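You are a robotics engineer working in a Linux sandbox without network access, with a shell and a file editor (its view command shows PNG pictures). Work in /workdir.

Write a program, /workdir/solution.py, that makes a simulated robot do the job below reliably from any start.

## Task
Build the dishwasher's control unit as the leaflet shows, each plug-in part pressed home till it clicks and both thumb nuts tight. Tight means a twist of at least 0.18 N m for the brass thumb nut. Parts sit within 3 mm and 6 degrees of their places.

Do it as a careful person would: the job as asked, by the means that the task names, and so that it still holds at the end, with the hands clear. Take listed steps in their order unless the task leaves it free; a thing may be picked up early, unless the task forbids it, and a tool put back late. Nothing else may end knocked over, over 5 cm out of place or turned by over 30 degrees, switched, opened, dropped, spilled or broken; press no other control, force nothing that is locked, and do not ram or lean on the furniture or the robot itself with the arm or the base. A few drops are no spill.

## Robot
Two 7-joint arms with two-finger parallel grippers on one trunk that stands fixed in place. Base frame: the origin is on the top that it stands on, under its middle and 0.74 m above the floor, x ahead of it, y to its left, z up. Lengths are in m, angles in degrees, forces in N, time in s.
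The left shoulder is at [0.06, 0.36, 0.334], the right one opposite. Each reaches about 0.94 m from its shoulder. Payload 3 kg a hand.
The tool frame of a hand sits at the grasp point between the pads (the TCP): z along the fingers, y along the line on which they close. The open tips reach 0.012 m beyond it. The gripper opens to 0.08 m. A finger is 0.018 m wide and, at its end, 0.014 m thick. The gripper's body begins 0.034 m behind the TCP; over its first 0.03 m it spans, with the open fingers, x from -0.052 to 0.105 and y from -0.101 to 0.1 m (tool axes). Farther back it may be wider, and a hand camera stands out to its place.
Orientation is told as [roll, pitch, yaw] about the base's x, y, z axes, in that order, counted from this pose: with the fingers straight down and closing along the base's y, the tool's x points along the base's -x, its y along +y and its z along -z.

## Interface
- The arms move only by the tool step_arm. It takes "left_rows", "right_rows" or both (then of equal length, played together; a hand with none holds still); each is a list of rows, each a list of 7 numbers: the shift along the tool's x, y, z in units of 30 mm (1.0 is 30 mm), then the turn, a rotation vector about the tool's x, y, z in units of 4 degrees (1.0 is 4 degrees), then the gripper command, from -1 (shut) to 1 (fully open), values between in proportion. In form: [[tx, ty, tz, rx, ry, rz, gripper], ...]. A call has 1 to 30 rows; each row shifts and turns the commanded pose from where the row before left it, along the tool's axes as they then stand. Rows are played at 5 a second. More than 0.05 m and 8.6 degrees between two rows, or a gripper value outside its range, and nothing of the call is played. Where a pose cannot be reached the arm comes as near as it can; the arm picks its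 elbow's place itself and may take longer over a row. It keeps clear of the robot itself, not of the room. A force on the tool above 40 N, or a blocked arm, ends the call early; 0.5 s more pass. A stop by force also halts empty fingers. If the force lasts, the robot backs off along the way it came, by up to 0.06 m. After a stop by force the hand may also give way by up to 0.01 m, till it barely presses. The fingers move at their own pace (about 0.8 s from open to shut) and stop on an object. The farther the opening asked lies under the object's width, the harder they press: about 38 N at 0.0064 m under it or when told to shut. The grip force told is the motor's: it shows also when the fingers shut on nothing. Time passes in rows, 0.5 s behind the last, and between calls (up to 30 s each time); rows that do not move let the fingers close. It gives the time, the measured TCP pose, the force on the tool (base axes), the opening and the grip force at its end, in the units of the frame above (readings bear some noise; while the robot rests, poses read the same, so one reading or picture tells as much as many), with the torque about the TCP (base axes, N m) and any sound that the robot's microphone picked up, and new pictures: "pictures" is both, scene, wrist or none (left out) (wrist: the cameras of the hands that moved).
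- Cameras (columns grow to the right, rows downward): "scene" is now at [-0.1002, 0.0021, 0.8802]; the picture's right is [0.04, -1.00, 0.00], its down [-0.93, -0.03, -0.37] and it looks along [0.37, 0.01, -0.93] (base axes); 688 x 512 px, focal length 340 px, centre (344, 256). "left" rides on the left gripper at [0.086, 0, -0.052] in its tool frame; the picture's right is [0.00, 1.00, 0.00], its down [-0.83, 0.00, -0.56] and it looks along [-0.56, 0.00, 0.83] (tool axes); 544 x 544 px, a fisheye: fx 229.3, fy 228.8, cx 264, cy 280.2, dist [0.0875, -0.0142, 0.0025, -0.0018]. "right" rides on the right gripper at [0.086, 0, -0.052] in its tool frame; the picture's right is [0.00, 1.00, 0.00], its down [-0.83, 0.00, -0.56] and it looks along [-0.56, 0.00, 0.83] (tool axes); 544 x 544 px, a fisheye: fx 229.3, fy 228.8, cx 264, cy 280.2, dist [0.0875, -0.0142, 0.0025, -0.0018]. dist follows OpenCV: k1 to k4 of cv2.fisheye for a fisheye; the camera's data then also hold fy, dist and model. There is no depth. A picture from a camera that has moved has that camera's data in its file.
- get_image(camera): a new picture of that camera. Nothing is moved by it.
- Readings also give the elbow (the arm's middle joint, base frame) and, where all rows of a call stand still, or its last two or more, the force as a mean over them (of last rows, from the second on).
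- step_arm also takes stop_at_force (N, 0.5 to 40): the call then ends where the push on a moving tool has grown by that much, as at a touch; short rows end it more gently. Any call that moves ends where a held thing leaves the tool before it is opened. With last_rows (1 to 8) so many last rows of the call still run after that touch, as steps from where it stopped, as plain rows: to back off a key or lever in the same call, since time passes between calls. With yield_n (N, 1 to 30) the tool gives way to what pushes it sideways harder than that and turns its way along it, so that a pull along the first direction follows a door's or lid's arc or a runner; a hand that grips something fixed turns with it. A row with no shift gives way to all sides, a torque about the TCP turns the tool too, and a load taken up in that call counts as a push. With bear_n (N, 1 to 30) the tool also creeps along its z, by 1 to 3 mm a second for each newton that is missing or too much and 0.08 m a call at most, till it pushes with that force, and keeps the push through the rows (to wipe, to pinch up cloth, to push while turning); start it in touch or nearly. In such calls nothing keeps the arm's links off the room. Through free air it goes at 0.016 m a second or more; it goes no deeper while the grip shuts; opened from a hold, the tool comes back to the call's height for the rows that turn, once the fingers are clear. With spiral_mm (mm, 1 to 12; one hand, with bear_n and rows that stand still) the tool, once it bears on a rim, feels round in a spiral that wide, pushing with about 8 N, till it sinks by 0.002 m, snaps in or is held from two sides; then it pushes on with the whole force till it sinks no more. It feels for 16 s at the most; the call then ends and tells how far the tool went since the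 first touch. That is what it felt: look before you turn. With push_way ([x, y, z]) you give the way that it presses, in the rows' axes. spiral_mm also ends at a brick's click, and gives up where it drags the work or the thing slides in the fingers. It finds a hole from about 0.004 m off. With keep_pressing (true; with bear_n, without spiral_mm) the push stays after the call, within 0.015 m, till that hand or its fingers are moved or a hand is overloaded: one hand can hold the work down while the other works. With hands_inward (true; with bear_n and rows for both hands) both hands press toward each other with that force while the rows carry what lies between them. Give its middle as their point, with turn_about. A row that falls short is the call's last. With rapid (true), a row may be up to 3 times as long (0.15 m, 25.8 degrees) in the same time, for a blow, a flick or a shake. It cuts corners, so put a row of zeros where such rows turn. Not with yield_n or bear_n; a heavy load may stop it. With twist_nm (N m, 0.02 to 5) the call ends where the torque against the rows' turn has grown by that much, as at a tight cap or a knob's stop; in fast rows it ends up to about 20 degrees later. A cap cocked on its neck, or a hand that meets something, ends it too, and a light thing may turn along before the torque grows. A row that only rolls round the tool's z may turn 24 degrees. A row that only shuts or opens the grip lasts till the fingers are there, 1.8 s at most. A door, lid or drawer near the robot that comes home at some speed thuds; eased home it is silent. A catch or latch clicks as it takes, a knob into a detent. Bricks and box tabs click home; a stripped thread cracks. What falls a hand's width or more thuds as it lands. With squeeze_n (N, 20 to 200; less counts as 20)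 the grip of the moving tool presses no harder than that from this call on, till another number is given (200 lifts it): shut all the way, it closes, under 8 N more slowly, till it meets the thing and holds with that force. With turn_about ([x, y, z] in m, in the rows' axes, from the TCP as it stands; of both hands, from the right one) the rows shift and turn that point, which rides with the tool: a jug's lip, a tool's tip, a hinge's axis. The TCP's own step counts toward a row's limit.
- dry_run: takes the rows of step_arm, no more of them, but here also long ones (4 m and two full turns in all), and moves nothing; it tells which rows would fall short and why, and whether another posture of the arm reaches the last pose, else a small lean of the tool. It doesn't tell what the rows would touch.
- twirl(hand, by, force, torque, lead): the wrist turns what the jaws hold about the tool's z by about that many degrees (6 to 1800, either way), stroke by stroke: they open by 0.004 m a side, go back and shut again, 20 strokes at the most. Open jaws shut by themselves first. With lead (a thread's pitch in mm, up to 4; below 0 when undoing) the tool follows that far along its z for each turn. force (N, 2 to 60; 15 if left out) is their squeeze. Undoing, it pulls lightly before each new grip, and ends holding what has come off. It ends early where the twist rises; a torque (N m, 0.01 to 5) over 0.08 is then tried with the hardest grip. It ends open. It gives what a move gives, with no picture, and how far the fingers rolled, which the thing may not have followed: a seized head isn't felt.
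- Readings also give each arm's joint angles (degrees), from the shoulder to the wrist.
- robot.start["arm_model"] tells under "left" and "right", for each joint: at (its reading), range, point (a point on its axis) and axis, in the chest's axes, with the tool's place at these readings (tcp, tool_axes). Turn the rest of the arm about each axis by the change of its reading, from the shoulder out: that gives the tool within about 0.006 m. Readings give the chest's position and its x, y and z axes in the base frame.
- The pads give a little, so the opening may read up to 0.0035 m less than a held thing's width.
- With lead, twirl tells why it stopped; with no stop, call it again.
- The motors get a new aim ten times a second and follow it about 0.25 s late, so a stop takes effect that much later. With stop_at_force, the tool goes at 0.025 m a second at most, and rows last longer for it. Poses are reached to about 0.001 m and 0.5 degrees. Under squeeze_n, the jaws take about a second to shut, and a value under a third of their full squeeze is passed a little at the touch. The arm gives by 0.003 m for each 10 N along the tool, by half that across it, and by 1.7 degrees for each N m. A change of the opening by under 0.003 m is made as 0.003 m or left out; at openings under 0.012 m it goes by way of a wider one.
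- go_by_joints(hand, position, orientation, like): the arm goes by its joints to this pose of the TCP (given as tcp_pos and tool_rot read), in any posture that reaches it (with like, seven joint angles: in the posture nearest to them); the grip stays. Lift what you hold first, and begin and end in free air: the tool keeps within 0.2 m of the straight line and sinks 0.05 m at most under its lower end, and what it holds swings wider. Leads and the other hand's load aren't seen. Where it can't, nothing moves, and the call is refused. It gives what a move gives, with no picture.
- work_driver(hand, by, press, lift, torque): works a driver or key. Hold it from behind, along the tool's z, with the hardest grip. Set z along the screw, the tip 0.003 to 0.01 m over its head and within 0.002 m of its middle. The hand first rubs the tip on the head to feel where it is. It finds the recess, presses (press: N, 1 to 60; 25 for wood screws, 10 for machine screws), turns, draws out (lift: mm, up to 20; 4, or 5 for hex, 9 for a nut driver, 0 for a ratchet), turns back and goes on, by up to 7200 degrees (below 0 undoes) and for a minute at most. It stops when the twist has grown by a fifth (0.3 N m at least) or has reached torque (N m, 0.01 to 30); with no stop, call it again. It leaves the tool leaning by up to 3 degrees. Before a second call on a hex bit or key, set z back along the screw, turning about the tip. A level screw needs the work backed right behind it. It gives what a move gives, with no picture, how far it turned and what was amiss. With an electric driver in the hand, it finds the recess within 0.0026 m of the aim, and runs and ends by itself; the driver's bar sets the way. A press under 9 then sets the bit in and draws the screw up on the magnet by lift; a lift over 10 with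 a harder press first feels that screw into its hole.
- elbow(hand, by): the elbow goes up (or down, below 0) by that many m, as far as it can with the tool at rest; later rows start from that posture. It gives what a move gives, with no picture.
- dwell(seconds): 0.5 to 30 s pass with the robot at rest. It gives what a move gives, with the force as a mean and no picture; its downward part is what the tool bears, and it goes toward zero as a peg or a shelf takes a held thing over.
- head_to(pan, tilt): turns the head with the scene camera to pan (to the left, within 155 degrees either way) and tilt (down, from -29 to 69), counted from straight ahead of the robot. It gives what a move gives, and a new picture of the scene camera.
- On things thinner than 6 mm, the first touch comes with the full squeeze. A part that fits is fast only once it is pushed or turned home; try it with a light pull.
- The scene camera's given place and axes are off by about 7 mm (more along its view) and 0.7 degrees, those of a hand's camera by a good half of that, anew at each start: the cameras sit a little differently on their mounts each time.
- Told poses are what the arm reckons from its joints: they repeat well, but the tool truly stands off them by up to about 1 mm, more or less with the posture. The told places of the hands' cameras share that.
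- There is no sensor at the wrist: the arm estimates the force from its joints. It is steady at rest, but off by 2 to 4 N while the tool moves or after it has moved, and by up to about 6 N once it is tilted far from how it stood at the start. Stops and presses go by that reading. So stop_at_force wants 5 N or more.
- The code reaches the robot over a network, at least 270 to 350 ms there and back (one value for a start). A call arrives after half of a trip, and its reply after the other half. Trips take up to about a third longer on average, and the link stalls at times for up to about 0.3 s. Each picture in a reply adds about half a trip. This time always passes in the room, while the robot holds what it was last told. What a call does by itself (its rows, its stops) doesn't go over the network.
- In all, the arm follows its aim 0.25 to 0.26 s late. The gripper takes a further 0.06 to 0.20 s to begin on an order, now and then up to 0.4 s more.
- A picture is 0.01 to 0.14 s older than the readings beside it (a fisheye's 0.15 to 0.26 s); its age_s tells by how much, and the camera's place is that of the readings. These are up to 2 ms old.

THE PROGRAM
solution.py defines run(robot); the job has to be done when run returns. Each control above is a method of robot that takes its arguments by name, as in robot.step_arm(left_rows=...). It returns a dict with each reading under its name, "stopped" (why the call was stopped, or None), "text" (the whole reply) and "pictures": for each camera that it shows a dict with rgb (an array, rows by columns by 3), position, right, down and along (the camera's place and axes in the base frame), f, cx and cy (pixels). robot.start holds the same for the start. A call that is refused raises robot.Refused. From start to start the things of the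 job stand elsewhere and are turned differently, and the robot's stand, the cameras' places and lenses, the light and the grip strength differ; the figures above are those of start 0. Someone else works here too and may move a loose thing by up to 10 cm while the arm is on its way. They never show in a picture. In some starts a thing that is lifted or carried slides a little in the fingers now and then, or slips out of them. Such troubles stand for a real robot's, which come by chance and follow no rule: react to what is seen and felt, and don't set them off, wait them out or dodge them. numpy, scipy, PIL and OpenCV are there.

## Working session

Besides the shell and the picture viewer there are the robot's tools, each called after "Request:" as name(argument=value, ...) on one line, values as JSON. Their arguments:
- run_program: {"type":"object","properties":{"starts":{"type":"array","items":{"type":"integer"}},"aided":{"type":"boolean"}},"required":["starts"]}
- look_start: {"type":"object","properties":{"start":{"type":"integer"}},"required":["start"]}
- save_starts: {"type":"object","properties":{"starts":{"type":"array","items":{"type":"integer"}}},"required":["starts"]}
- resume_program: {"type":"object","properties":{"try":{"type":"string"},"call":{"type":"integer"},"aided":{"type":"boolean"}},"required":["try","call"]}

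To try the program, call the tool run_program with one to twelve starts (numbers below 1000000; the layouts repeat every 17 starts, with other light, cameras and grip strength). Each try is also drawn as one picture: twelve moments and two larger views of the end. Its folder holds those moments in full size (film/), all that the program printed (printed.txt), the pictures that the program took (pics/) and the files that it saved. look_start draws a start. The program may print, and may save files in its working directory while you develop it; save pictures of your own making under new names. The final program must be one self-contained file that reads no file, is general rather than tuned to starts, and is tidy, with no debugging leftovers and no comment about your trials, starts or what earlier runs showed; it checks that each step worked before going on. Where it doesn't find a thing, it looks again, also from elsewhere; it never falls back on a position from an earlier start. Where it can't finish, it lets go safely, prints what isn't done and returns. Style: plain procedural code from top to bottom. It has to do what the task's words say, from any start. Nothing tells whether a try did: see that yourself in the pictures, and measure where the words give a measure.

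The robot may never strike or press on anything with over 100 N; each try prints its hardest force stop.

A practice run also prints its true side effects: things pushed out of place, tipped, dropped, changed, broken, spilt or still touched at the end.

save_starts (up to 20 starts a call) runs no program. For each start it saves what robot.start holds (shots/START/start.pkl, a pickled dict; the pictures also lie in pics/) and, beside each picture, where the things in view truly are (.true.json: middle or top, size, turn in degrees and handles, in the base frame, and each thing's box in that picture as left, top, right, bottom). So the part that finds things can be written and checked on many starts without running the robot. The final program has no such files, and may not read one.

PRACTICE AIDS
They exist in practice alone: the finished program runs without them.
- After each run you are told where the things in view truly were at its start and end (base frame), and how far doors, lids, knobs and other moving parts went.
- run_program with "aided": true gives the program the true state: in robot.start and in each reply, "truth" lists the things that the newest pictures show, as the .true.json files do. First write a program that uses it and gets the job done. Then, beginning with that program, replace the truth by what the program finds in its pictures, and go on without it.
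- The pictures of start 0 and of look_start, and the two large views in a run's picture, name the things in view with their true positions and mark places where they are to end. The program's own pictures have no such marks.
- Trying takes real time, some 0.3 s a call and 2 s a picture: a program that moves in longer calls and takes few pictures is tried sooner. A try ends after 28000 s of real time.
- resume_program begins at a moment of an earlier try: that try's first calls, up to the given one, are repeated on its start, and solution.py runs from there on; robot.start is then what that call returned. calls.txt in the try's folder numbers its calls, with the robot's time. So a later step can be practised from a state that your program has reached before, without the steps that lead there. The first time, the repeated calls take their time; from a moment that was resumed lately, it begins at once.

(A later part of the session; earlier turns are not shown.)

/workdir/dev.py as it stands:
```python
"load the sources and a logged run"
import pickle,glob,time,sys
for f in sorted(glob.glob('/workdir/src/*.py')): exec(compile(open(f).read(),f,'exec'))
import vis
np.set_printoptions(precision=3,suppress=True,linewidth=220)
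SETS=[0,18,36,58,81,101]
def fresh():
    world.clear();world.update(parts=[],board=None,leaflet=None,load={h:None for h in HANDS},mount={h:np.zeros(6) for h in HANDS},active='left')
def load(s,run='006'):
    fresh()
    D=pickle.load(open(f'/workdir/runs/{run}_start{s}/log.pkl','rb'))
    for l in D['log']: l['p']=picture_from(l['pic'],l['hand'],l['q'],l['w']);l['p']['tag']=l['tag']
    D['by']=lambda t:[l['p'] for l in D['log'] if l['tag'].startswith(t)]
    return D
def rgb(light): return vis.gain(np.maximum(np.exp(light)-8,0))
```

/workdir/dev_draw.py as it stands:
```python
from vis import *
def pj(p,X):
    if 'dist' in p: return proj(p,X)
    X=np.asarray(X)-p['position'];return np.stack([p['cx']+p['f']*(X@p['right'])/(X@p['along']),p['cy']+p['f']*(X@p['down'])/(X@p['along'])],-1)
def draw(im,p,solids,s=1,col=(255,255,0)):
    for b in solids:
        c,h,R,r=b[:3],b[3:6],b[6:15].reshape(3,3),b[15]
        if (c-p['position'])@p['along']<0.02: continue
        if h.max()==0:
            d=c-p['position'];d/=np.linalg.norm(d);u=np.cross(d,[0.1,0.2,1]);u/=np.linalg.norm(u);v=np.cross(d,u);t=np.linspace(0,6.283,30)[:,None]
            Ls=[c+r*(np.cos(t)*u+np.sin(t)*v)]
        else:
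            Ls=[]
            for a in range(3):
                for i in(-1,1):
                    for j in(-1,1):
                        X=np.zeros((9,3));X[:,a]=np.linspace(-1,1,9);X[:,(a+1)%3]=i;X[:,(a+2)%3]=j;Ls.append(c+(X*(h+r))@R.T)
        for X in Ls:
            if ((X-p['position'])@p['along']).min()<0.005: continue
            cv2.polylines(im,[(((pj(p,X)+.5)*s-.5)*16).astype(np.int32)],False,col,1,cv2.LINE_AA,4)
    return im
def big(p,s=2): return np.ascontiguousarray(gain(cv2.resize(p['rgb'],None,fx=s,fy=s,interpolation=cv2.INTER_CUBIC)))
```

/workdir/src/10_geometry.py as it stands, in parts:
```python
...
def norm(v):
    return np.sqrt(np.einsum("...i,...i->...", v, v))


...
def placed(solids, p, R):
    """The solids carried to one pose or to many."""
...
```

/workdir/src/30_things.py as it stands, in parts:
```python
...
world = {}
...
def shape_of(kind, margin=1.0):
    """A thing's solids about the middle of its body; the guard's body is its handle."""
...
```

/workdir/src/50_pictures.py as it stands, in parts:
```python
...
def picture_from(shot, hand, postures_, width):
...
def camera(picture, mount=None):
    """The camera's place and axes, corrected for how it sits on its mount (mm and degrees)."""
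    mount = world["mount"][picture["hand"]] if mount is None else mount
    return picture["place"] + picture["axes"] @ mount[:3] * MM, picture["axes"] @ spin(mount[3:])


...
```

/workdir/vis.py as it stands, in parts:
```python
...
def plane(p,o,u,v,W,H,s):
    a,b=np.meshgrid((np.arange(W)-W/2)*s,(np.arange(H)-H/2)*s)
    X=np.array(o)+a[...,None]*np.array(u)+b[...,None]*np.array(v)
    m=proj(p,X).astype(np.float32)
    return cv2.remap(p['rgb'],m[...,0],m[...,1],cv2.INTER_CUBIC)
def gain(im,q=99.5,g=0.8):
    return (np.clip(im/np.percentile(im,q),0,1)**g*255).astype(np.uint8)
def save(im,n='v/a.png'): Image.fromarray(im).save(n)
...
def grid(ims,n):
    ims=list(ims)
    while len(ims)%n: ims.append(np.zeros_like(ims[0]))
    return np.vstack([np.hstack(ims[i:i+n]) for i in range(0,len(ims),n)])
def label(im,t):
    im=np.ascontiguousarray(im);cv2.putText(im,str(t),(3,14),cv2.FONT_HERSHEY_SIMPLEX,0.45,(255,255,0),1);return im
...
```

```bash
cd /workdir && sed -n '/checkpoint/,$p' runs/007_start0/log.txt | cut -c1-260; wc -l runs/007_start0/calls.txt; tail -2 runs/007_start0/calls.txt
```

```text
   # checkpoint call 60 cpu 31 [('buzzer', (36, 52))]
61 130s go_by l   p [ 295.6 -239.1   71.2] r [  0   9 -30] F [-2.4  0.   0.8] w 80.0  
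62 pic 24 left
   # plan buzzer (36, 52) [ 0.279 -0.229  0.01 ] ('left', True, np.float64(1.8))
63 133s go_by l   p [ 279.1 -228.9   89.9] r [0 0 0] F [-2.7 -0.9  0.2] w 80.0  
64 134s step_ l (1, -0.05)  p [ 279.1 -229.    90. ] r [0 0 0] F [-2.7 -1.1  0.1] w 38.4  
65 pic 25 left
66 137s step_ l (2, -0.05) {'stop_at_force': 7.0} p [ 278.7 -229.    64.4] r [0 0 0] F [-3.1 -0.1  1.4] w 38.4  
67 140s step_ l (10, -0.05) {'stop_at_force': 7.0} p [ 277.9 -229.1   25.2] r [0 0 0] F [-1.9 -1.   1.7] w 38.4  
68 141s step_ l (1, -1.0)  p [ 277.8 -229.1   25.4] r [0 0 0] F [-2.  -1.   1.6] w 20.7  
69 143s step_ l (6, -1.0)  p [ 278.4 -228.7   89.8] r [0 0 0] F [-2.7  0.4 -0.1] w 20.7  
70 146s go_by l   p [354.8  69.7 101.7] r [ 0  0 13] F [-1.1 -1.9  0. ] w 20.7  
71 pic 26 left
   # board [-0.655 -1.257  0.032]
72 149s step_ l (5, -1.0) {'stop_at_force': 7.0} p [353.8  67.7  53.1] r [ 0  0 13] F [-2.4 -1.9  0.6] w 20.7  
73 pic 27 left
74 153s step_ l (13, -1.0) {'stop_at_force': 7.0} p [354.3  67.7  42.7] r [ 0  0 13] F [-1.7 -2.5  0.6] w 20.7 STOP: stopped in row 10 (left hand): the force on the tool changed by as much as was asked; the commanded pose now lies on the row's line, as far alo
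   # first stop [ 0.542 -0.122  5.3  ]
75 156s step_ l (11, -1.0) {'bear_n': 30.0} p [353.5  68.2  34.4] r [ 0  0 13] F [-6.9  7.  24.3] w 20.7  {'heard': 'snap'}
   # pressed [-0.258  0.378 -3.   ]
76 158s step_ l (1, -0.35)  p [353.6  68.4  34.3] r [ 0  0 13] F [-1.4 -2.1 -0.5] w 25.6  
77 159s step_ l (3, -0.35)  p [353.4  67.6  93.9] r [ 0  0 13] F [-1.7 -3.   0.3] w 25.6  
78 pic 28 left
   # checkpoint call 78 cpu 32 [('capacitor', (-18, 52))]
79 163s go_by l   p [558.4 272.2 433. ] r [  0   0 -26] F [-2.1 -0.7 -0.9] w 25.6  
80 166s go_by l   p [ 265.6 -345.3   77.2] r [  0 -14 177] F [-2.   0.3  1. ] w 25.6  
81 pic 29 left
   # plan capacitor (-18, 52) [ 0.258 -0.344  0.014] ('right', False, np.float64(1.4))
82 171s go_by l   p [558.9 272.1 432.8] r [  0   0 -84] F [-1.  -3.5 -0.2] w 25.6  
83 174s go_by l   p [331.9 749.  400. ] r [0 0 0] F [-1.1 -1.3  1. ] w 25.6  
84 177s go_by r   p [ 258.  -343.4   86. ] r [  0  55 -48] F [-2.1 -0.8  0.3] w 80.0  
85 178s step_ r (1, 0.1)  p [ 258.2 -343.7   86. ] r [  0  55 -47] F [-2.1 -0.8  0.3] w 44.0  
86 pic 30 right
87 181s step_ r (2, 0.1) {'stop_at_force': 7.0} p [ 258.  -343.7   59.9] r [  0  55 -49] F [-2.3  0.5 -0.7] w 44.0  
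88 184s step_ r (10, 0.1) {'stop_at_force': 7.0} p [ 257.5 -343.5   20.4] r [  0  55 -49] F [-2.3 -0.7  0.3] w 44.0  
89 186s step_ r (1, -1.0)  p [ 257.4 -343.6   20.4] r [  0  55 -49] F [-2.1 -0.7  0.3] w 26.9  
90 188s step_ r (6, -1.0)  p [ 257.6 -343.7   85.4] r [  0  55 -48] F [-1.7 -0.9 -1.2] w 26.9  
91 191s go_by r   p [ 418.2 -319.1  197.4] r [ 22 -10  68] F [-0.2 -0.2 -0.3] w 26.9  
92 194s go_by r   p [ 296.8 -275.    86.7] r [  0 -35 180] F [-1.  -0.6  0.6] w 26.9  
93 pic 31 right
94 198s step_ r (3, -1.0) {'stop_at_force': 7.0} p [ 296.3 -275.2   29.7] r [  0 -35 180] F [-0.2 -2.5  0.4] w 26.9  
95 201s step_ r (9, -1.0) {'stop_at_force': 5} p [ 296.4 -275.1   22.3] r [  0 -35 180] F [-1.   0.2  0.6] w 26.9 STOP: stopped in row 9 (right hand): the force on the tool changed by as much as was asked; the commanded pose now lies on the row's line, as far 
96 202s step_ r (1, -0.05)  p [ 296.3 -275.1   22.2] r [  0 -35 180] F [-1.2  0.1  0.4] w 37.9  
97 204s step_ r (3, -0.05)  p [ 295.9 -275.5   87.2] r [  0 -35 180] F [-0.7  0.2 -0.3] w 37.9  
98 pic 32 right
   # checkpoint call 98 cpu 34 [('capacitor', (-18, 52))]
   # plan capacitor (-18, 52) [ 0.289 -0.275  0.022] ('left', True, np.float64(0.8))
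99 209s go_by r   p [ 332.2 -748.8  399.8] r [0 0 0] F [ 0.1 -1.1  0.9] w 37.9  
100 212s go_by l   p [678.8 280.2 527.8] r [ 25   2 -89] F [-3.7 -1.7 -0.7] w 25.6  
101 214s go_by l   p [ 288.4 -275.1  104.9] r [  0   0 180] F [-2.5 -0.6  1.5] w 25.6  
102 216s step_ l (1, 0.1)  p [ 289.4 -274.9  104.5] r [  0   0 180] F [-2.8 -0.1  1.1] w 43.6  
103 pic 33 left
   # checkpoint call 103 cpu 35 [('capacitor', (-18, 52))]
104 218s go_by l   p [ 319.9 -252.8  150. ] r [   0    4 -145] F [-2.2 -1.   0.1] w 43.6  
105 pic 34 left
106 223s go_by l   p [ 284.3 -273.   154.2] r [  0  16 -22] F [-1.8 -0.8  0.2] w 43.6  
107 pic 35 left
108 225s go_by l   p [ 306.3 -251.3  151.3] r [ 0 29 55] F [-1.   0.  -1.9] w 43.6  
109 pic 36 left
   # plan capacitor (-18, 52) [ 0.28  -0.346  0.022] ('left', True, np.float64(2.2))
110 229s go_by l   p [ 326.3 -374.8  381. ] r [-26  10  14] F [-1.5 -0.9 -0.9] w 43.6  
111 231s go_by l   p [ 345.5 -345.6  102.7] r [0 0 0] F [-1.9 -1.   1.1] w 43.6  
112 232s step_ l (1, 0.1)  p [ 345.6 -345.7  103.2] r [0 0 0] F [-1.8 -0.9  1.1] w 43.6  
113 pic 37 left
114 235s step_ l (2, 0.1) {'stop_at_force': 7.0} p [ 318.7 -346.2   77.1] r [0 0 0] F [-1.7  0.2  1.1] w 43.6  
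115 238s step_ l (14, 0.1) {'stop_at_force': 7.0} p [ 279.8 -347.4   38.1] r [0 0 0] F [-1.1 -0.1  1. ] w 43.6  
116 240s step_ l (1, -1.0)  p [ 280.1 -347.4   38.4] r [0 0 0] F [-1.1 -0.1  1.1] w 27.6  
117 243s step_ l (8, -1.0)  p [ 345.8 -345.6  103.4] r [0 0 0] F [-1.6 -0.2  0. ] w 27.6  
118 246s go_by l   p [356.  122.6 115.7] r [ 0  0 28] F [-3.6 -1.5 -0.1] w 27.6  
119 pic 38 left
   # board [1.011 0.036 0.014]
120 250s step_ l (5, -1.0) {'stop_at_force': 7.0} p [356.9 121.9  66.5] r [ 0  0 28] F [-2.1  0.2  0.2] w 27.6  
121 pic 39 left
122 253s step_ l (12, -1.0) {'stop_at_force': 7.0} p [356.9 122.2  56.1] r [ 0  0 28] F [-2.5 -0.6  0.5] w 27.0 STOP: stopped in row 10 (left hand): the force on the tool changed by as much as was asked; the commanded pose now lies on the row's line, as far al
   # first stop [-0.455  0.302  5.7  ]
123 256s step_ l (11, -1.0) {'bear_n': 30.0} p [356.9 122.   50.9] r [ 0  0 28] F [-10.6   3.5  31.6] w 27.0  {'heard': 'snap'}
   # pressed [-0.455  0.102  0.5  ]
124 258s step_ l (1, -0.2)  p [356.8 122.1  50.8] r [ 0  0 28] F [-2.2 -1.7  0.3] w 32.0  
125 260s step_ l (3, -0.2)  p [357.3 122.2 105.8] r [ 0  0 28] F [-3.4 -1.9  0.1] w 32.0  
126 pic 40 left
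   # checkpoint call 126 cpu 37 [('program module', (88, 50))]
127 263s go_by l   p [514.3 430.4 234.1] r [ 1  0 14] F [-2.9 -1.3 -0.4] w 32.0  
128 266s go_by l   p [332.1 749.8 399.8] r [0 0 0] F [-3.  -0.2 -0.4] w 32.0  
129 269s go_by r   p [484.4 -82.8 432.9] r [ 0  0 79] F [-0.2  0.2 -0.1] w 37.9  
130 272s go_by r   p [250.2 345.1  71.2] r [  0 -14 140] F [-1.1 -0.4  0.2] w 37.9  
131 pic 41 right
   # plan program module (88, 50) [0.248 0.352 0.008] ('left', False, np.float64(4.0))
132 278s go_by r   p [480.2 -76.8 433. ] r [ 0  0 81] F [-1.4 -0.3 -0.5] w 37.9  
133 282s go_by r   p [ 332.1 -749.1  399.9] r [0 0 0] F [-1.4  0.   0.9] w 37.9  
134 284s go_by l   p [250.5 351.7  84.7] r [ 0 55  2] F [ 1.  -0.6  2.2] w 32.0  
135 286s step_ l (1, 0.45)  p [250.5 351.8  84.7] r [ 0 55  2] F [ 0.9 -0.7  2.3] w 58.0  
136 pic 42 left
137 288s step_ l (2, 0.45) {'stop_at_force': 7.0} p [250.3 352.1  58.4] r [ 0 55  3] F [-0.7 -0.2  2.4] w 58.0  
138 291s step_ l (10, 0.45) {'stop_at_force': 7.0} p [250.5 351.7  19.8] r [ 0 55  3] F [-1.  -0.1  3.4] w 58.0  
139 293s step_ l (1, -1.0)  p [250.5 351.8  19.8] r [ 0 55  4] F [-0.8  0.   3.3] w 41.6  
140 295s step_ l (6, -1.0)  p [249.9 351.4  84.9] r [ 0 55  2] F [-1.5  0.6 -0.1] w 41.6  
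141 298s go_by l   p [416.9 334.2 195. ] r [-20  -6 -76] F [-2.7  1.  -0.2] w 41.6  
142 302s go_by l   p [300.5 331.2  84. ] r [   0  -35 -150] F [ 0.8 -1.1  0.9] w 41.6  
143 pic 43 left
144 305s step_ l (3, -1.0) {'stop_at_force': 7.0} p [300.6 330.7  26.7] r [   0  -35 -150] F [1.1 0.9 1.6] w 41.5  
145 308s step_ l (9, -1.0) {'stop_at_force': 5} p [300.7 330.9  19.1] r [   0  -35 -150] F [ 1.  -0.7  1.3] w 41.5 STOP: stopped in row 9 (left hand): the force on the tool changed by as much as was asked; the commanded pose now lies on the row's line, as far 
146 310s step_ l (1, 0.3)  p [300.7 330.9  19. ] r [   0  -35 -150] F [ 0.8 -0.6  1. ] w 51.5  
147 311s step_ l (3, 0.3)  p [299.4 330.8  84.5] r [   0  -35 -150] F [-1.6 -0.3  0.1] w 51.5  
148 pic 44 left
   # checkpoint call 148 cpu 40 [('program module', (88, 50))]
   # plan program module (88, 50) [0.289 0.326 0.016] ('right', True, np.float64(1.2))
149 316s go_by l   p [332.  749.3 400.3] r [0 0 0] F [-2.2 -1.1 -0.4] w 51.5  
150 318s go_by r   p [ 709.8 -258.5  497.2] r [-25   1  61] F [-0.7 -0.5  1.2] w 37.9  
151 321s go_by r   p [289.2 326.   93.3] r [  0   0 120] F [-1.1  0.3 -0.6] w 37.9  
152 322s step_ r (1, -0.21)  p [289.5 325.8  93.1] r [  0   0 120] F [-1.   0.2 -0.6] w 31.9  
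153 pic 45 right
154 325s step_ r (2, -0.21) {'stop_at_force': 7.0} p [289.9 325.3  67.4] r [  0   0 122] F [-0.5 -1.2  1.1] w 31.9  
155 328s step_ r (10, -0.21) {'stop_at_force': 7.0} p [289.9 325.   27.8] r [  0   0 122] F [-0.8 -0.2  0.8] w 31.9  
156 329s step_ r (1, -1.0)  p [290.  325.   27.9] r [  0   0 122] F [-0.4 -0.3  0.7] w 15.3  
157 331s step_ r (6, -1.0)  p [289.1 325.8  93.6] r [  0   0 120] F [-0.8 -0.9 -0.2] w 15.3  
158 333s go_by r   p [375.2 271.5 326.1] r [ -7 -21  66] F [-0.8  0.1  1. ] w 15.3  
159 336s go_by r   p [351.1  15.8 104.7] r [ 0  0 -2] F [-1.1 -0.1 -0.7] w 15.3  
160 pic 46 right
   # board [-1.007  0.633  0.005]
161 339s step_ r (5, -1.0) {'stop_at_force': 7.0} p [349.5  16.1  56.5] r [ 0  0 -2] F [-0.8  0.   0.7] w 15.3  
162 pic 47 right
163 343s step_ r (13, -1.0) {'stop_at_force': 7.0} p [349.5  17.   44.6] r [ 0  0 -2] F [-0.3  0.2 -0.1] w 15.3 STOP: stopped in row 12 (right hand): the force on the tool changed by as much as was asked; the commanded pose now lies on the row's line, as far a
   # first stop [0.022 0.493 4.7  ]
164 346s step_ r (11, -1.0) {'bear_n': 30.0} p [349.5  17.3  39.4] r [ 0  0 -2] F [-7.7 -6.6 31.1] w 15.3  {'heard': 'snap'}
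   # pressed [ 0.022  0.793 -0.5  ]
165 348s step_ r (1, -0.51)  p [349.2  17.1  39.4] r [ 0  0 -2] F [-0.5  0.8  0.6] w 19.3  
166 349s step_ r (3, -0.51)  p [349.   16.5  93.9] r [ 0  0 -2] F [-0.8  0.4 -1.3] w 19.3  
167 pic 48 right
   # checkpoint call 167 cpu 41 [('small relay', (-76, 0))]
168 353s go_by r   p [ 564.3 -379.   239.8] r [-2  0 -2] F [ 1.3 -1.2 -0.9] w 19.3  
169 356s go_by r   p [ 332.  -747.9  400.2] r [0 0 0] F [ 0.4  0.3 -1.4] w 19.3  
169 runs/007_start0/calls.txt
168 353.2 s go_by_joints
169 356.1 s go_by_joints
```

```bash
cd /workdir && echo '{"resume":"007_start0/cp/0167.pkl"}' > cfg.json; cat > lg.sh <<'E'
#!/bin/bash
# lg.sh run  -> notes, stops and sounds only
grep -E "#|STOP|heard|REFUSED|twirl|Error|File" runs/$1/log.txt | grep -v checkpoint | sed -E 's/np.float64//g; s/stopped in row ([0-9]+) \((left|right) hand\): the force on the tool changed by as much as was asked.*/row \1 force/; s/\{.stop_at_force.: ([0-9.]+)\}/f\1/' | cut -c1-${2:-200}
E
chmod +x lg.sh
```

```text
(no output)
```

Request:
resume_program(try="007_start0", call=167)

```text
start 0: the program ran to its end; ended at 1696 s after 491 calls; force stops 0; side effects: none; picture: runs/008_start0/film.png
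truly, at the start (base frame, m): control board chassis middle [0.304, 0.108, 0.042], turned -93.0 degrees; spacer post middle [0.233, 0.462, 0.026], turned -50.0 degrees; spacer post middle [0.414, 0.467, 0.026], turned 55.0 degrees; splash guard middle [0.459, 0.089, 0.012], turned -90.0 degrees; small relay middle [0.346, 0.47, 0.01], turned -43.0 degrees; small relay middle [0.435, 0.3, 0.01], turned -18.0 degrees; small relay middle [0.381, 0.317, 0.01], turned -95.0 degrees; heater relay middle [0.137, 0.166, 0.016], turned -84.0 degrees; red fuse plug middle [0.162, 0.078, 0.007], turned 114.0 degrees; yellow fuse plug middle [0.05, -0.093, 0.007], turned -110.0 degrees; white jumper middle [0.449, -0.114, 0.008], turned 35.0 degrees; blue jumper middle [0.14, -0.128, 0.008], turned 18.0 degrees; program module middle [0.248, 0.351, 0.008], turned -178.0 degrees; capacitor can middle [0.258, -0.343, 0.014], turned 131.0 degrees; round buzzer middle [0.279, -0.228, 0.01], turned 9.0 degrees; brass thumb nut middle [0.167, -0.057, 0.007], turned -56.0 degrees
truly, at the end (base frame, m): control board chassis middle [0.3, 0.107, 0.042], turned -93.0 degrees; spacer post middle [0.308, 0.233, 0.038], turned -54.0 degrees; spacer post middle [0.292, -0.019, 0.038], turned 8.0 degrees; splash guard middle [0.3, 0.108, 0.076], turned -93.0 degrees; small relay middle [0.299, 0.087, 0.026], turned -93.0 degrees; small relay middle [0.302, 0.135, 0.026], turned -94.0 degrees; small relay middle [0.305, 0.183, 0.026], turned 87.0 degrees; heater relay middle [0.296, 0.029, 0.028], turned -93.0 degrees; red fuse plug middle [0.255, 0.19, 0.025], turned 87.0 degrees; yellow fuse plug middle [0.252, 0.146, 0.025], turned -93.0 degrees; white jumper middle [0.249, 0.084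, 0.029], turned -94.0 degrees; blue jumper middle [0.246, 0.036, 0.029], turned 85.0 degrees; program module middle [0.345, 0.016, 0.028], turned -93.0 degrees; capacitor can middle [0.353, 0.122, 0.034], turned 15.0 degrees; round buzzer middle [0.35, 0.068, 0.022], turned 22.0 degrees; brass thumb nut middle [0.308, 0.233, 0.074], turned -52.0 degrees
t 1695.3 cpu 66
```

```bash
cd /workdir && ./lg.sh 008_start0 330 | grep -v "row .* force"
```

```text
   # plan small relay (-76, 0) [0.38  0.319 0.01 ] ('left', False, (4.6))
   # plan small relay (-76, 0) [0.34  0.325 0.013] ('right', True, (6.1))
   # board [ 1.363  0.698 -0.186]
   # first stop [-0.447  0.778  5.8  ]
200 427s step_ r (11, -1.0) {'bear_n': 30.0} p [316.7 183.1  36.8] r [ 0 24 -2] F [ 6.7 -9.6 31.6] w 19.2  {'heard': 'snap'}
   # pressed [-0.847  0.878  0.   ]
   # plan small relay (-28, 0) [0.435 0.301 0.01 ] ('right', False, (6.3))
   # plan small relay (-28, 0) [ 0.39  -0.15   0.013] ('right', True, (3.9))
   # board [-0.192 -0.627  0.271]
   # first stop [-0.739  0.68   5.7  ]
233 492s step_ r (11, -1.0) {'bear_n': 30.0} p [305.2 140.1  36.8] r [ 0 23 88] F [-3.4  6.7 29.2] w 27.3  {'heard': 'snap'}
   # pressed [-0.739  0.28   0.5  ]
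   # plan small relay (20, 0) [0.344 0.47  0.01 ] ('left', False, (4.8))
   # plan small relay (20, 0) [0.415 0.375 0.013] ('left', True, (2.0))
   # board [-1.115  0.283 -0.035]
   # first stop [0.03  1.212 5.5  ]
271 572s step_ l (11, -1.0) {'bear_n': 30.0} p [302.8  88.6  38.5] r [  0   0 -92] F [-7.6  5.4 29.7] w 27.3  {'heard': 'snap'}
   # pressed [ 0.23   1.012 -0.1  ]
   # plan heater relay (78, 0) [0.135 0.165 0.015] ('right', True, (2.8))
   # board [-0.174 -0.179  0.273]
   # first stop [-0.485  0.775  5.8  ]
290 611s step_ r (11, -1.0) {'bear_n': 30.0} p [300.5  39.7  36.4] r [ 0  0 88] F [-6.1 -5.7 29.2] w 32.0  {'heard': 'snap'}
   # pressed [0.015 0.875 0.3  ]
   # plan yellow fuse (-36, -50) [ 0.049 -0.093  0.006] ('left', False, (5.2))
   # plan yellow fuse (-36, -50) [ 0.049 -0.093  0.006] ('left', False, (5.3))
   # plan yellow fuse (-36, -50) [ 0.316 -0.099  0.006] ('left', False, (2.0))
   # plan yellow fuse (-36, -50) [ 0.314 -0.1    0.006] ('left', False, (3.6))
   # plan yellow fuse (-36, -50) [ 0.289 -0.101  0.012] ('right', True, (1.6))
   # board [ 1.07   0.612 -0.351]
   # first stop [ 0.231 -0.62   7.9  ]
367 788s step_ r (11, -1.0) {'bear_n': 30.0} p [255.2 144.   34.8] r [ 0  0 88] F [ -4.8 -12.5  29.5] w 27.3  {'heard': 'snap'}
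   # pressed [ 0.231 -0.62   0.   ]
   # plan red fuse (-80, -50) [0.163 0.077 0.006] ('right', False, (1.1))
   # plan red fuse (-80, -50) [0.14  0.15  0.006] ('right', False, (6.6))
   # plan red fuse (-80, -50) [0.14  0.15  0.006] ('right', False, (1.0))
   # plan red fuse (-80, -50) [0.139 0.149 0.006] ('left', False, (4.6))
   # plan red fuse (-80, -50) [0.34  0.301 0.012] ('right', True, (1.2))
   # board [0.269 0.366 0.066]
   # first stop [-0.492 -0.644  5.7  ]
437 935s step_ r (11, -1.0) {'bear_n': 30.0} p [257.  189.3  34.8] r [  0   0 178] F [ -4.7 -14.1  28.3] w 12.3  {'heard': 'snap'}
   # pressed [-0.392 -0.544  0.   ]
   # plan blue jumper (74, -50) [ 0.135 -0.129  0.007] ('left', False, (3.7))
   # plan blue jumper (74, -50) [ 0.19  -0.151  0.011] ('left', True, (1.6))
   # board [-2.657 -1.275  0.213]
   # first stop [-0.299 -0.306  4.5  ]
   # pressed [-0.099 -0.106  4.2  ]
   # plan white jumper (26, -50) [ 0.445 -0.117  0.007] ('left', False, (0.6))
   # plan white jumper (26, -50) [ 0.415 -0.126  0.007] ('left', False, (3.1))
   # plan white jumper (26, -50) [ 0.44  -0.126  0.011] ('right', True, (1.6))
   # board [ 1.438  1.237 -0.104]
   # first stop [-0.578 -0.091  5.2  ]
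   # pressed [-0.678 -0.191  4.9  ]
   # plan spacer (-127, 0) [0.229 0.46  0.026] ('left', False, (3.7))
   # plan spacer (-127, 0) [0.29  0.327 0.026] ('right', True, (1.4))
   # board [ 1.203 -1.798  0.059]
   # first stop [ 0.41   0.404 -0.1  ]
   # plan spacer (127, 0) [0.411 0.468 0.026] ('left', True, (0.7))
   # board [-2.877  0.589  0.036]
   # first stop [-0.663  0.643  0.1  ]
   # plan guard (0, 0) [0.46  0.09  0.014] ('right', True, (0.6))
   # board [ 1.472 -0.246  0.025]
   # first stop [ 0.043  0.65  -0.1  ]
   # plan thumb nut (-127, 0) [ 0.169 -0.058  0.006] ('left', False, (0.7))
   # plan thumb nut (-127, 0) [ 0.415 -0.125  0.006] ('right', True, (1.0))
   # board [ 1.52  -0.138 -0.076]
   # first stop [0.681 0.279 6.7  ]
629 1373s twirl r  {'by': 720, 'lead': 1.0, 'torque': 0.26} p [309.1 232.6  87.2] r [-1  0 13] F [ 0.3 -0.2 -0.2] w 39.4  {'fingers rolled': 720.0, 'strokes': 5}
   # twirl [0.381 0.279 4.9  ]
630 1424s twirl r  {'by': 720, 'lead': 1.0, 'torque': 0.26} p [308.3 232.4  84.9] r [-1  1 12] F [-1.4 -0.6  0.6] w 39.5  {'fingers rolled': 720.0, 'strokes': 5}
   # twirl [-0.419  0.079  2.6  ]
631 1474s twirl r  {'by': 720, 'lead': 1.0, 'torque': 0.26} p [307.5 232.3  82.4] r [-1  2 12] F [-1.1 -0.2 -0.5] w 39.5  {'fingers rolled': 720.0, 'strokes': 5}
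   # twirl [-1.219 -0.021  0.1  ]
632 1488s twirl r  {'by': 720, 'lead': 1.0, 'torque': 0.26} p [307.4 232.7  82.1] r [ -1   1 -16] F [-0.3 -0.5 -1. ] w 39.5 STOP: the twist at the wrist rose to the torque asked for {'fingers rolled': 17.0, 'strokes': 2}
   # twirl [-1.319  0.379 -0.2  ]
   # plan thumb nut (127, 0) [ 0.331 -0.178  0.006] ('left', True, (1.0))
   # board [-3.617 -0.465  0.231]
   # first stop [-0.45   0.147  7.   ]
651 1578s twirl l  {'by': 720, 'lead': 1.0, 'torque': 0.26} p [296.3 -20.3  85.8] r [   0    1 -152] F [-0.1 -0.3  0.1] w 39.2  {'fingers rolled': 720.0, 'strokes': 6}
   # twirl [-0.95   0.747  3.8  ]
652 1629s twirl l  {'by': 720, 'lead': 1.0, 'torque': 0.26} p [294.8 -20.   85.3] r [   0    1 -153] F [-1.3 -0.9  1.8] w 39.2  {'fingers rolled': 720.0, 'strokes': 6}
   # twirl [-2.45   1.047  3.3  ]
653 1688s twirl l  {'by': 720, 'lead': 1.0, 'torque': 0.26} p [292.3 -18.8  84.2] r [   0    1 -151] F [-1.6  0.2  1.7] w 39.4 STOP: the twist at the wrist rose to the torque asked for {'fingers rolled': 683.0, 'strokes': 7}
   # twirl [-4.95   2.247  2.2  ]
```

View /workdir/runs/008_start0/film.png

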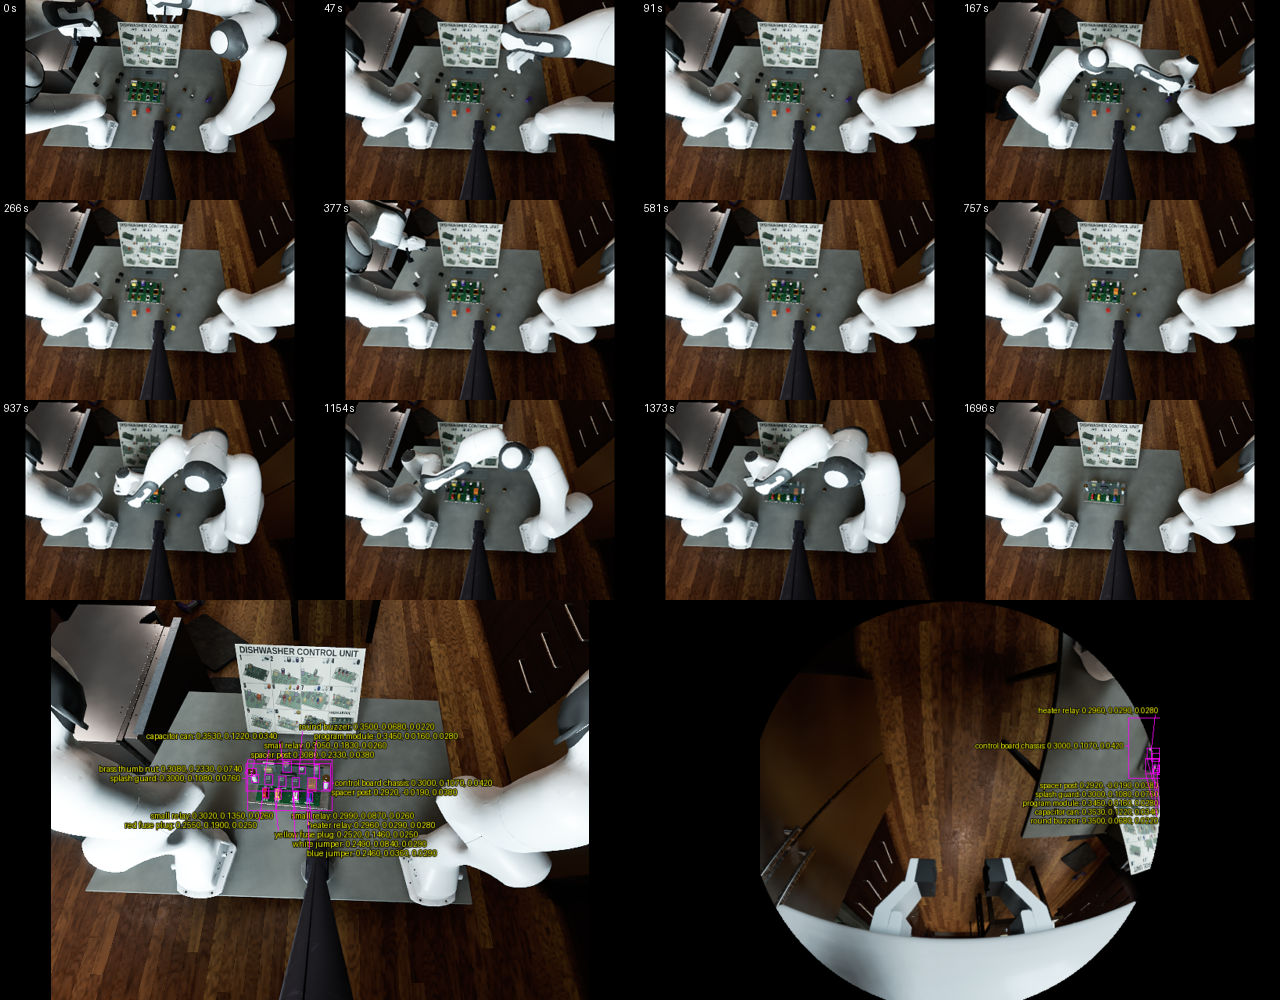

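```bash
cd /workdir && grep -n -A22 "plan blue jumper.*True" runs/008_start0/log.txt | tail -12| cut -c1-420; grep -A22 "plan white jumper.*True" runs/008_start0/log.txt | tail -8 | cut -c1-420;  grep -c heard runs/008_start0/log.txt; grep -o "heard.*" runs/008_start0/log.txt | sort | uniq -c; grep -B8 -A3 "plan yellow fuse.*5.3" runs/008_start0/log.txt | cut -c1-200
```

```text
358-   # board [-2.657 -1.275  0.213]
359-469 1000s step_ l (5, -1.0) {'stop_at_force': 7.0} p [249.7  34.3  53.3] r [ 0  0 -2] F [-1.4  1.   2. ] w 14.1  
360-470 pic 110 left
361-471 1003s step_ l (13, -1.0) {'stop_at_force': 7.0} p [249.   34.1  41.2] r [ 0  0 -2] F [-5.4  4.9 12.9] w 14.1 STOP: stopped in row 11 (left hand): the force on the tool changed by as much as was asked; the commanded pose now lies on the row's line, as far along as the tool got {'stopped in row 11 (left hand)': "the force on the tool changed by as much as was asked; the commanded pose now lies on the row's line
362-   # first stop [-0.299 -0.306  4.5  ]
363-472 1006s step_ l (11, -1.0) {'bear_n': 30.0} p [249.2  34.3  40.9] r [ 0  0 -2] F [-7.8  7.7 27.3] w 14.1  
364-   # pressed [-0.099 -0.106  4.2  ]
365-473 1008s step_ l (1, -0.53)  p [249.2  34.3  40.8] r [ 0  0 -2] F [-3.6 -0.7  1.2] w 19.1  
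366-474 1010s step_ l (3, -0.53)  p [249.4  34.1  92.3] r [ 0  0 -2] F [-2.1 -1.7  1. ] w 19.1  
367-475 pic 111 left
368-   # checkpoint call 475 cpu 49 [('white jumper', (26, -50))]
369-476 1013s go_by l   p [ 413.2 -146.   309.8] r [ -2 -26 -48] F [-2.3  0.4 -1.9] w 19.1  
522 pic 121 right
523 1104s step_ r (13, -1.0) {'stop_at_force': 7.0} p [252.1  84.   41.2] r [  0   0 178] F [-0.2 -0.2 -1. ] w 14.1 STOP: stopped in row 11 (right hand): the force on the tool changed by as much as was asked; the commanded pose now lies on the row's line, as far along as the tool got {'stopped in row 11 (right hand)': "the force on the tool changed by as much as was asked; the commanded pose now lies on the row's lin
   # first stop [-0.578 -0.091  5.2  ]
524 1107s step_ r (11, -1.0) {'bear_n': 30.0} p [252.   83.9  40.9] r [  0   0 178] F [ -6.8 -12.2  29. ] w 14.1  
   # pressed [-0.678 -0.191  4.9  ]
525 1109s step_ r (1, -0.53)  p [252.1  83.9  40.9] r [  0   0 178] F [-2.6 -0.3  0. ] w 19.1  
526 1111s step_ r (3, -0.53)  p [252.2  83.8  89.8] r [  0   0 178] F [ 0.7 -0.8  0.2] w 19.1  
527 pic 122 right
6
      6 heard': 'snap'}
298 pic 75 left
299 632s go_by l   p [418.5   2.4 433. ] r [  0   0 -89] F [-1.3 -1.2  1.1] w 31.3  
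300 636s go_by l   p [ 51.9 -99.4  69.8] r [  0 -14 114] F [-2.5 -1.5  0.3] w 31.3  
301 pic 76 left
302 638s go_by l   p [ 55.3 -98.1  69.9] r [  0 -14 140] F [-1.2 -1.3  1.5] w 31.3  
303 pic 77 left
   # plan yellow fuse (-36, -50) [ 0.049 -0.093  0.006] ('left', False, np.float64(5.2))
   # checkpoint call 303 cpu 25 [('yellow fuse', (-36, -50))]
   # plan yellow fuse (-36, -50) [ 0.049 -0.093  0.006] ('left', False, np.float64(5.3))
304 648s go_by l   p [  73.5 -113.   167. ] r [  0 -14 140] F [-2.6 -1.6 -0.2] w 31.3  
305 652s go_by l   p [ 100.7 -111.5   83.3] r [  0  40 -19] F [-1.7 -0.5  2.1] w 31.3  
306 654s step_ l (1, 0.01)  p [ 100.5 -111.5   83.2] r [  0  40 -19] F [-1.7 -0.5  2.2] w 40.3  
```

```bash
cd /workdir && cat > shot.py <<'E'
"helpers to look at the pictures that a dev run saved"
exec(open('/workdir/dev.py').read())
import dev_draw
def rec(run,n):
    r=pickle.load(open(f'/workdir/runs/{run}/shots/{n:03d}.pkl','rb'));fresh()
    world.update(parts=r['parts'],board=r['board'],leaflet=r['leaflet'],mount=r['mount'])
    r['p']=picture_from(r['shot'],r['hand'],r['q'],r['w']);eye,ax=camera(r['p'])
    r['cam']=dict(r['shot'],position=eye,right=ax[:,0],down=ax[:,1],along=ax[:,2]);return r
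def zoom(r,c=None,size=.08,N=320,solids=None,text=''):
    "pinhole crop about a point, with solids drawn in"
    cam=r['cam'];c=r['tcp'][0]+r['tcp'][1][:,2]*.012 if c is None else np.array(c,float)
    d=c-cam['position'];D=norm(d);d=d/D;u=cam['right']-d*(d@cam['right']);u/=norm(u);v=np.cross(d,u)
    im=np.ascontiguousarray(vis.gain(vis.plane(cam,c,u,v,N,N,size/N),99.7,.7))
    if solids is not None: dev_draw.draw(im,dict(position=cam['position'],right=u,down=v,along=d,f=D*N/size,cx=N/2,cy=N/2),solids)
    return vis.label(im,text)
def held(r):
    k,o,t=r['load'];p,R=r['tcp'];return placed(shape_of(k,0),p+R@o,R@t)
E
grep -E "pic|plan" runs/008_start0/log.txt | sed -n '/plan blue/,/plan spacer/p' | cut -c1-70 | tr '\n' ';'; python3 - <<'E'
exec(open('/workdir/shot.py').read())
ims=[]
for n in (107,108,109,110,111,119,120,121,122):
    r=rec('008_start0',n);c=None if r['load'] else r['tcp'][0]*[1,1,0]+[0,0,.02]
    ims.append(zoom(r,c,text=n,size=.09))
vis.save(vis.grid(ims,5))
E
```

```text
   # plan blue jumper (74, -50) [ 0.135 -0.129  0.007] ('left', False,;446 pic 105 left;453 pic 106 left;458 pic 107 left;   # plan blue jumper (74, -50) [ 0.19  -0.151  0.011] ('left', True, ;462 pic 108 left;468 pic 109 left;470 pic 110 left;475 pic 111 left;478 pic 112 left;   # plan white jumper (26, -50) [ 0.445 -0.117  0.007] ('left', False;481 pic 113 left;487 pic 114 left;492 pic 115 left;   # plan white jumper (26, -50) [ 0.415 -0.126  0.007] ('left', False;496 pic 116 left;503 pic 117 left;508 pic 118 left;   # plan white jumper (26, -50) [ 0.44  -0.126  0.011] ('right', True;514 pic 119 right;520 pic 120 right;522 pic 121 right;527 pic 122 right;   # plan spacer (-127, 0) [0.229 0.46  0.026] ('left', False, np.floa;
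```

View /workdir/v/a.png

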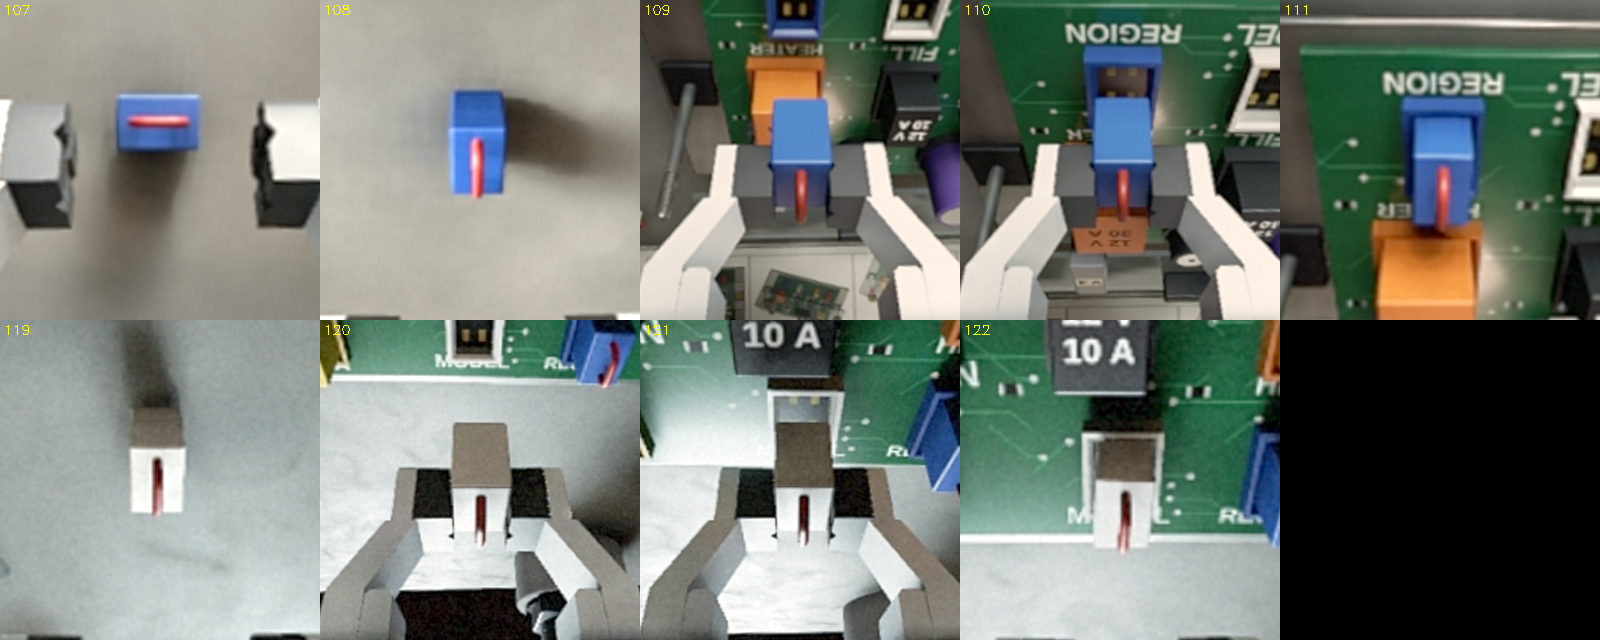

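```bash
cd /workdir && grep -E "^(46[3-9]|51[5-9]|52[01]) " runs/008_start0/log.txt | cut -c1-130; python3 - <<'E'
exec(open('/workdir/shot.py').read())
ims=[]
for n in (109,110,111,120,121,122):
    r=rec('008_start0',n)
    if r['load']: S=held(r);print(r['load'][1]*1000)
    else: S=np.concatenate([placed(shape_of(p['kind'],0),p['p'],p['R']) for p in r['parts'] if p['state']=='fitted'][-1:])
    ims.append(zoom(r,S[0,:3],text=n,size=.06,N=480,solids=S))
vis.save(vis.grid(ims,3))
E
```

```text
463 987s step_ l (2, -0.23) {'stop_at_force': 7.0} p [ 189.7 -150.4   63.5] r [  0   0 -90] F [-2.2 -1.1  0.6] w 30.0  
464 990s step_ l (10, -0.23) {'stop_at_force': 7.0} p [ 190.  -150.1   24.5] r [  0   0 -90] F [-2.5 -0.8  1.5] w 30.0  
465 991s step_ l (1, -1.0)  p [ 190.1 -150.1   24.7] r [  0   0 -90] F [-2.4 -0.7  1.6] w 14.1  
466 993s step_ l (6, -1.0)  p [ 190.5 -151.2   89.4] r [  0   0 -90] F [-2.  -0.3 -1.1] w 14.1  
467 996s go_by l   p [251.5  35.7 101.9] r [ 0  0 -2] F [-0.9  0.6  1.5] w 14.1  
468 pic 109 left
469 1000s step_ l (5, -1.0) {'stop_at_force': 7.0} p [249.7  34.3  53.3] r [ 0  0 -2] F [-1.4  1.   2. ] w 14.1  
515 1088s step_ r (2, -0.23) {'stop_at_force': 7.0} p [ 440.8 -125.7   63.7] r [  0   0 150] F [0.8 0.1 0.2] w 31.3  
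516 1091s step_ r (10, -0.23) {'stop_at_force': 7.0} p [ 441.9 -124.6   24. ] r [  0   0 150] F [ 0.2 -0.5  0.2] w 31.3  
517 1093s step_ r (1, -1.0)  p [ 441.8 -124.7   24. ] r [  0   0 150] F [ 0.3 -0.6  0.4] w 14.1  
518 1095s step_ r (6, -1.0)  p [ 440.4 -125.8   88.8] r [  0   0 150] F [-0.8 -1.2 -0.4] w 14.1  
519 1097s go_by r   p [250.6  82.5 101.1] r [  0   0 178] F [-1.2  0.1 -0.6] w 14.1  
520 pic 120 right
521 1100s step_ r (5, -1.0) {'stop_at_force': 7.0} p [252.5  84.4  51.6] r [  0   0 178] F [-0.6 -0.5  0.4] w 14.1  
[ 0.121 -0.127 13.8  ]
[ 0.121 -0.127 13.8  ]
[-0.513  0.524 13.103]
[-0.513  0.524 13.103]
```

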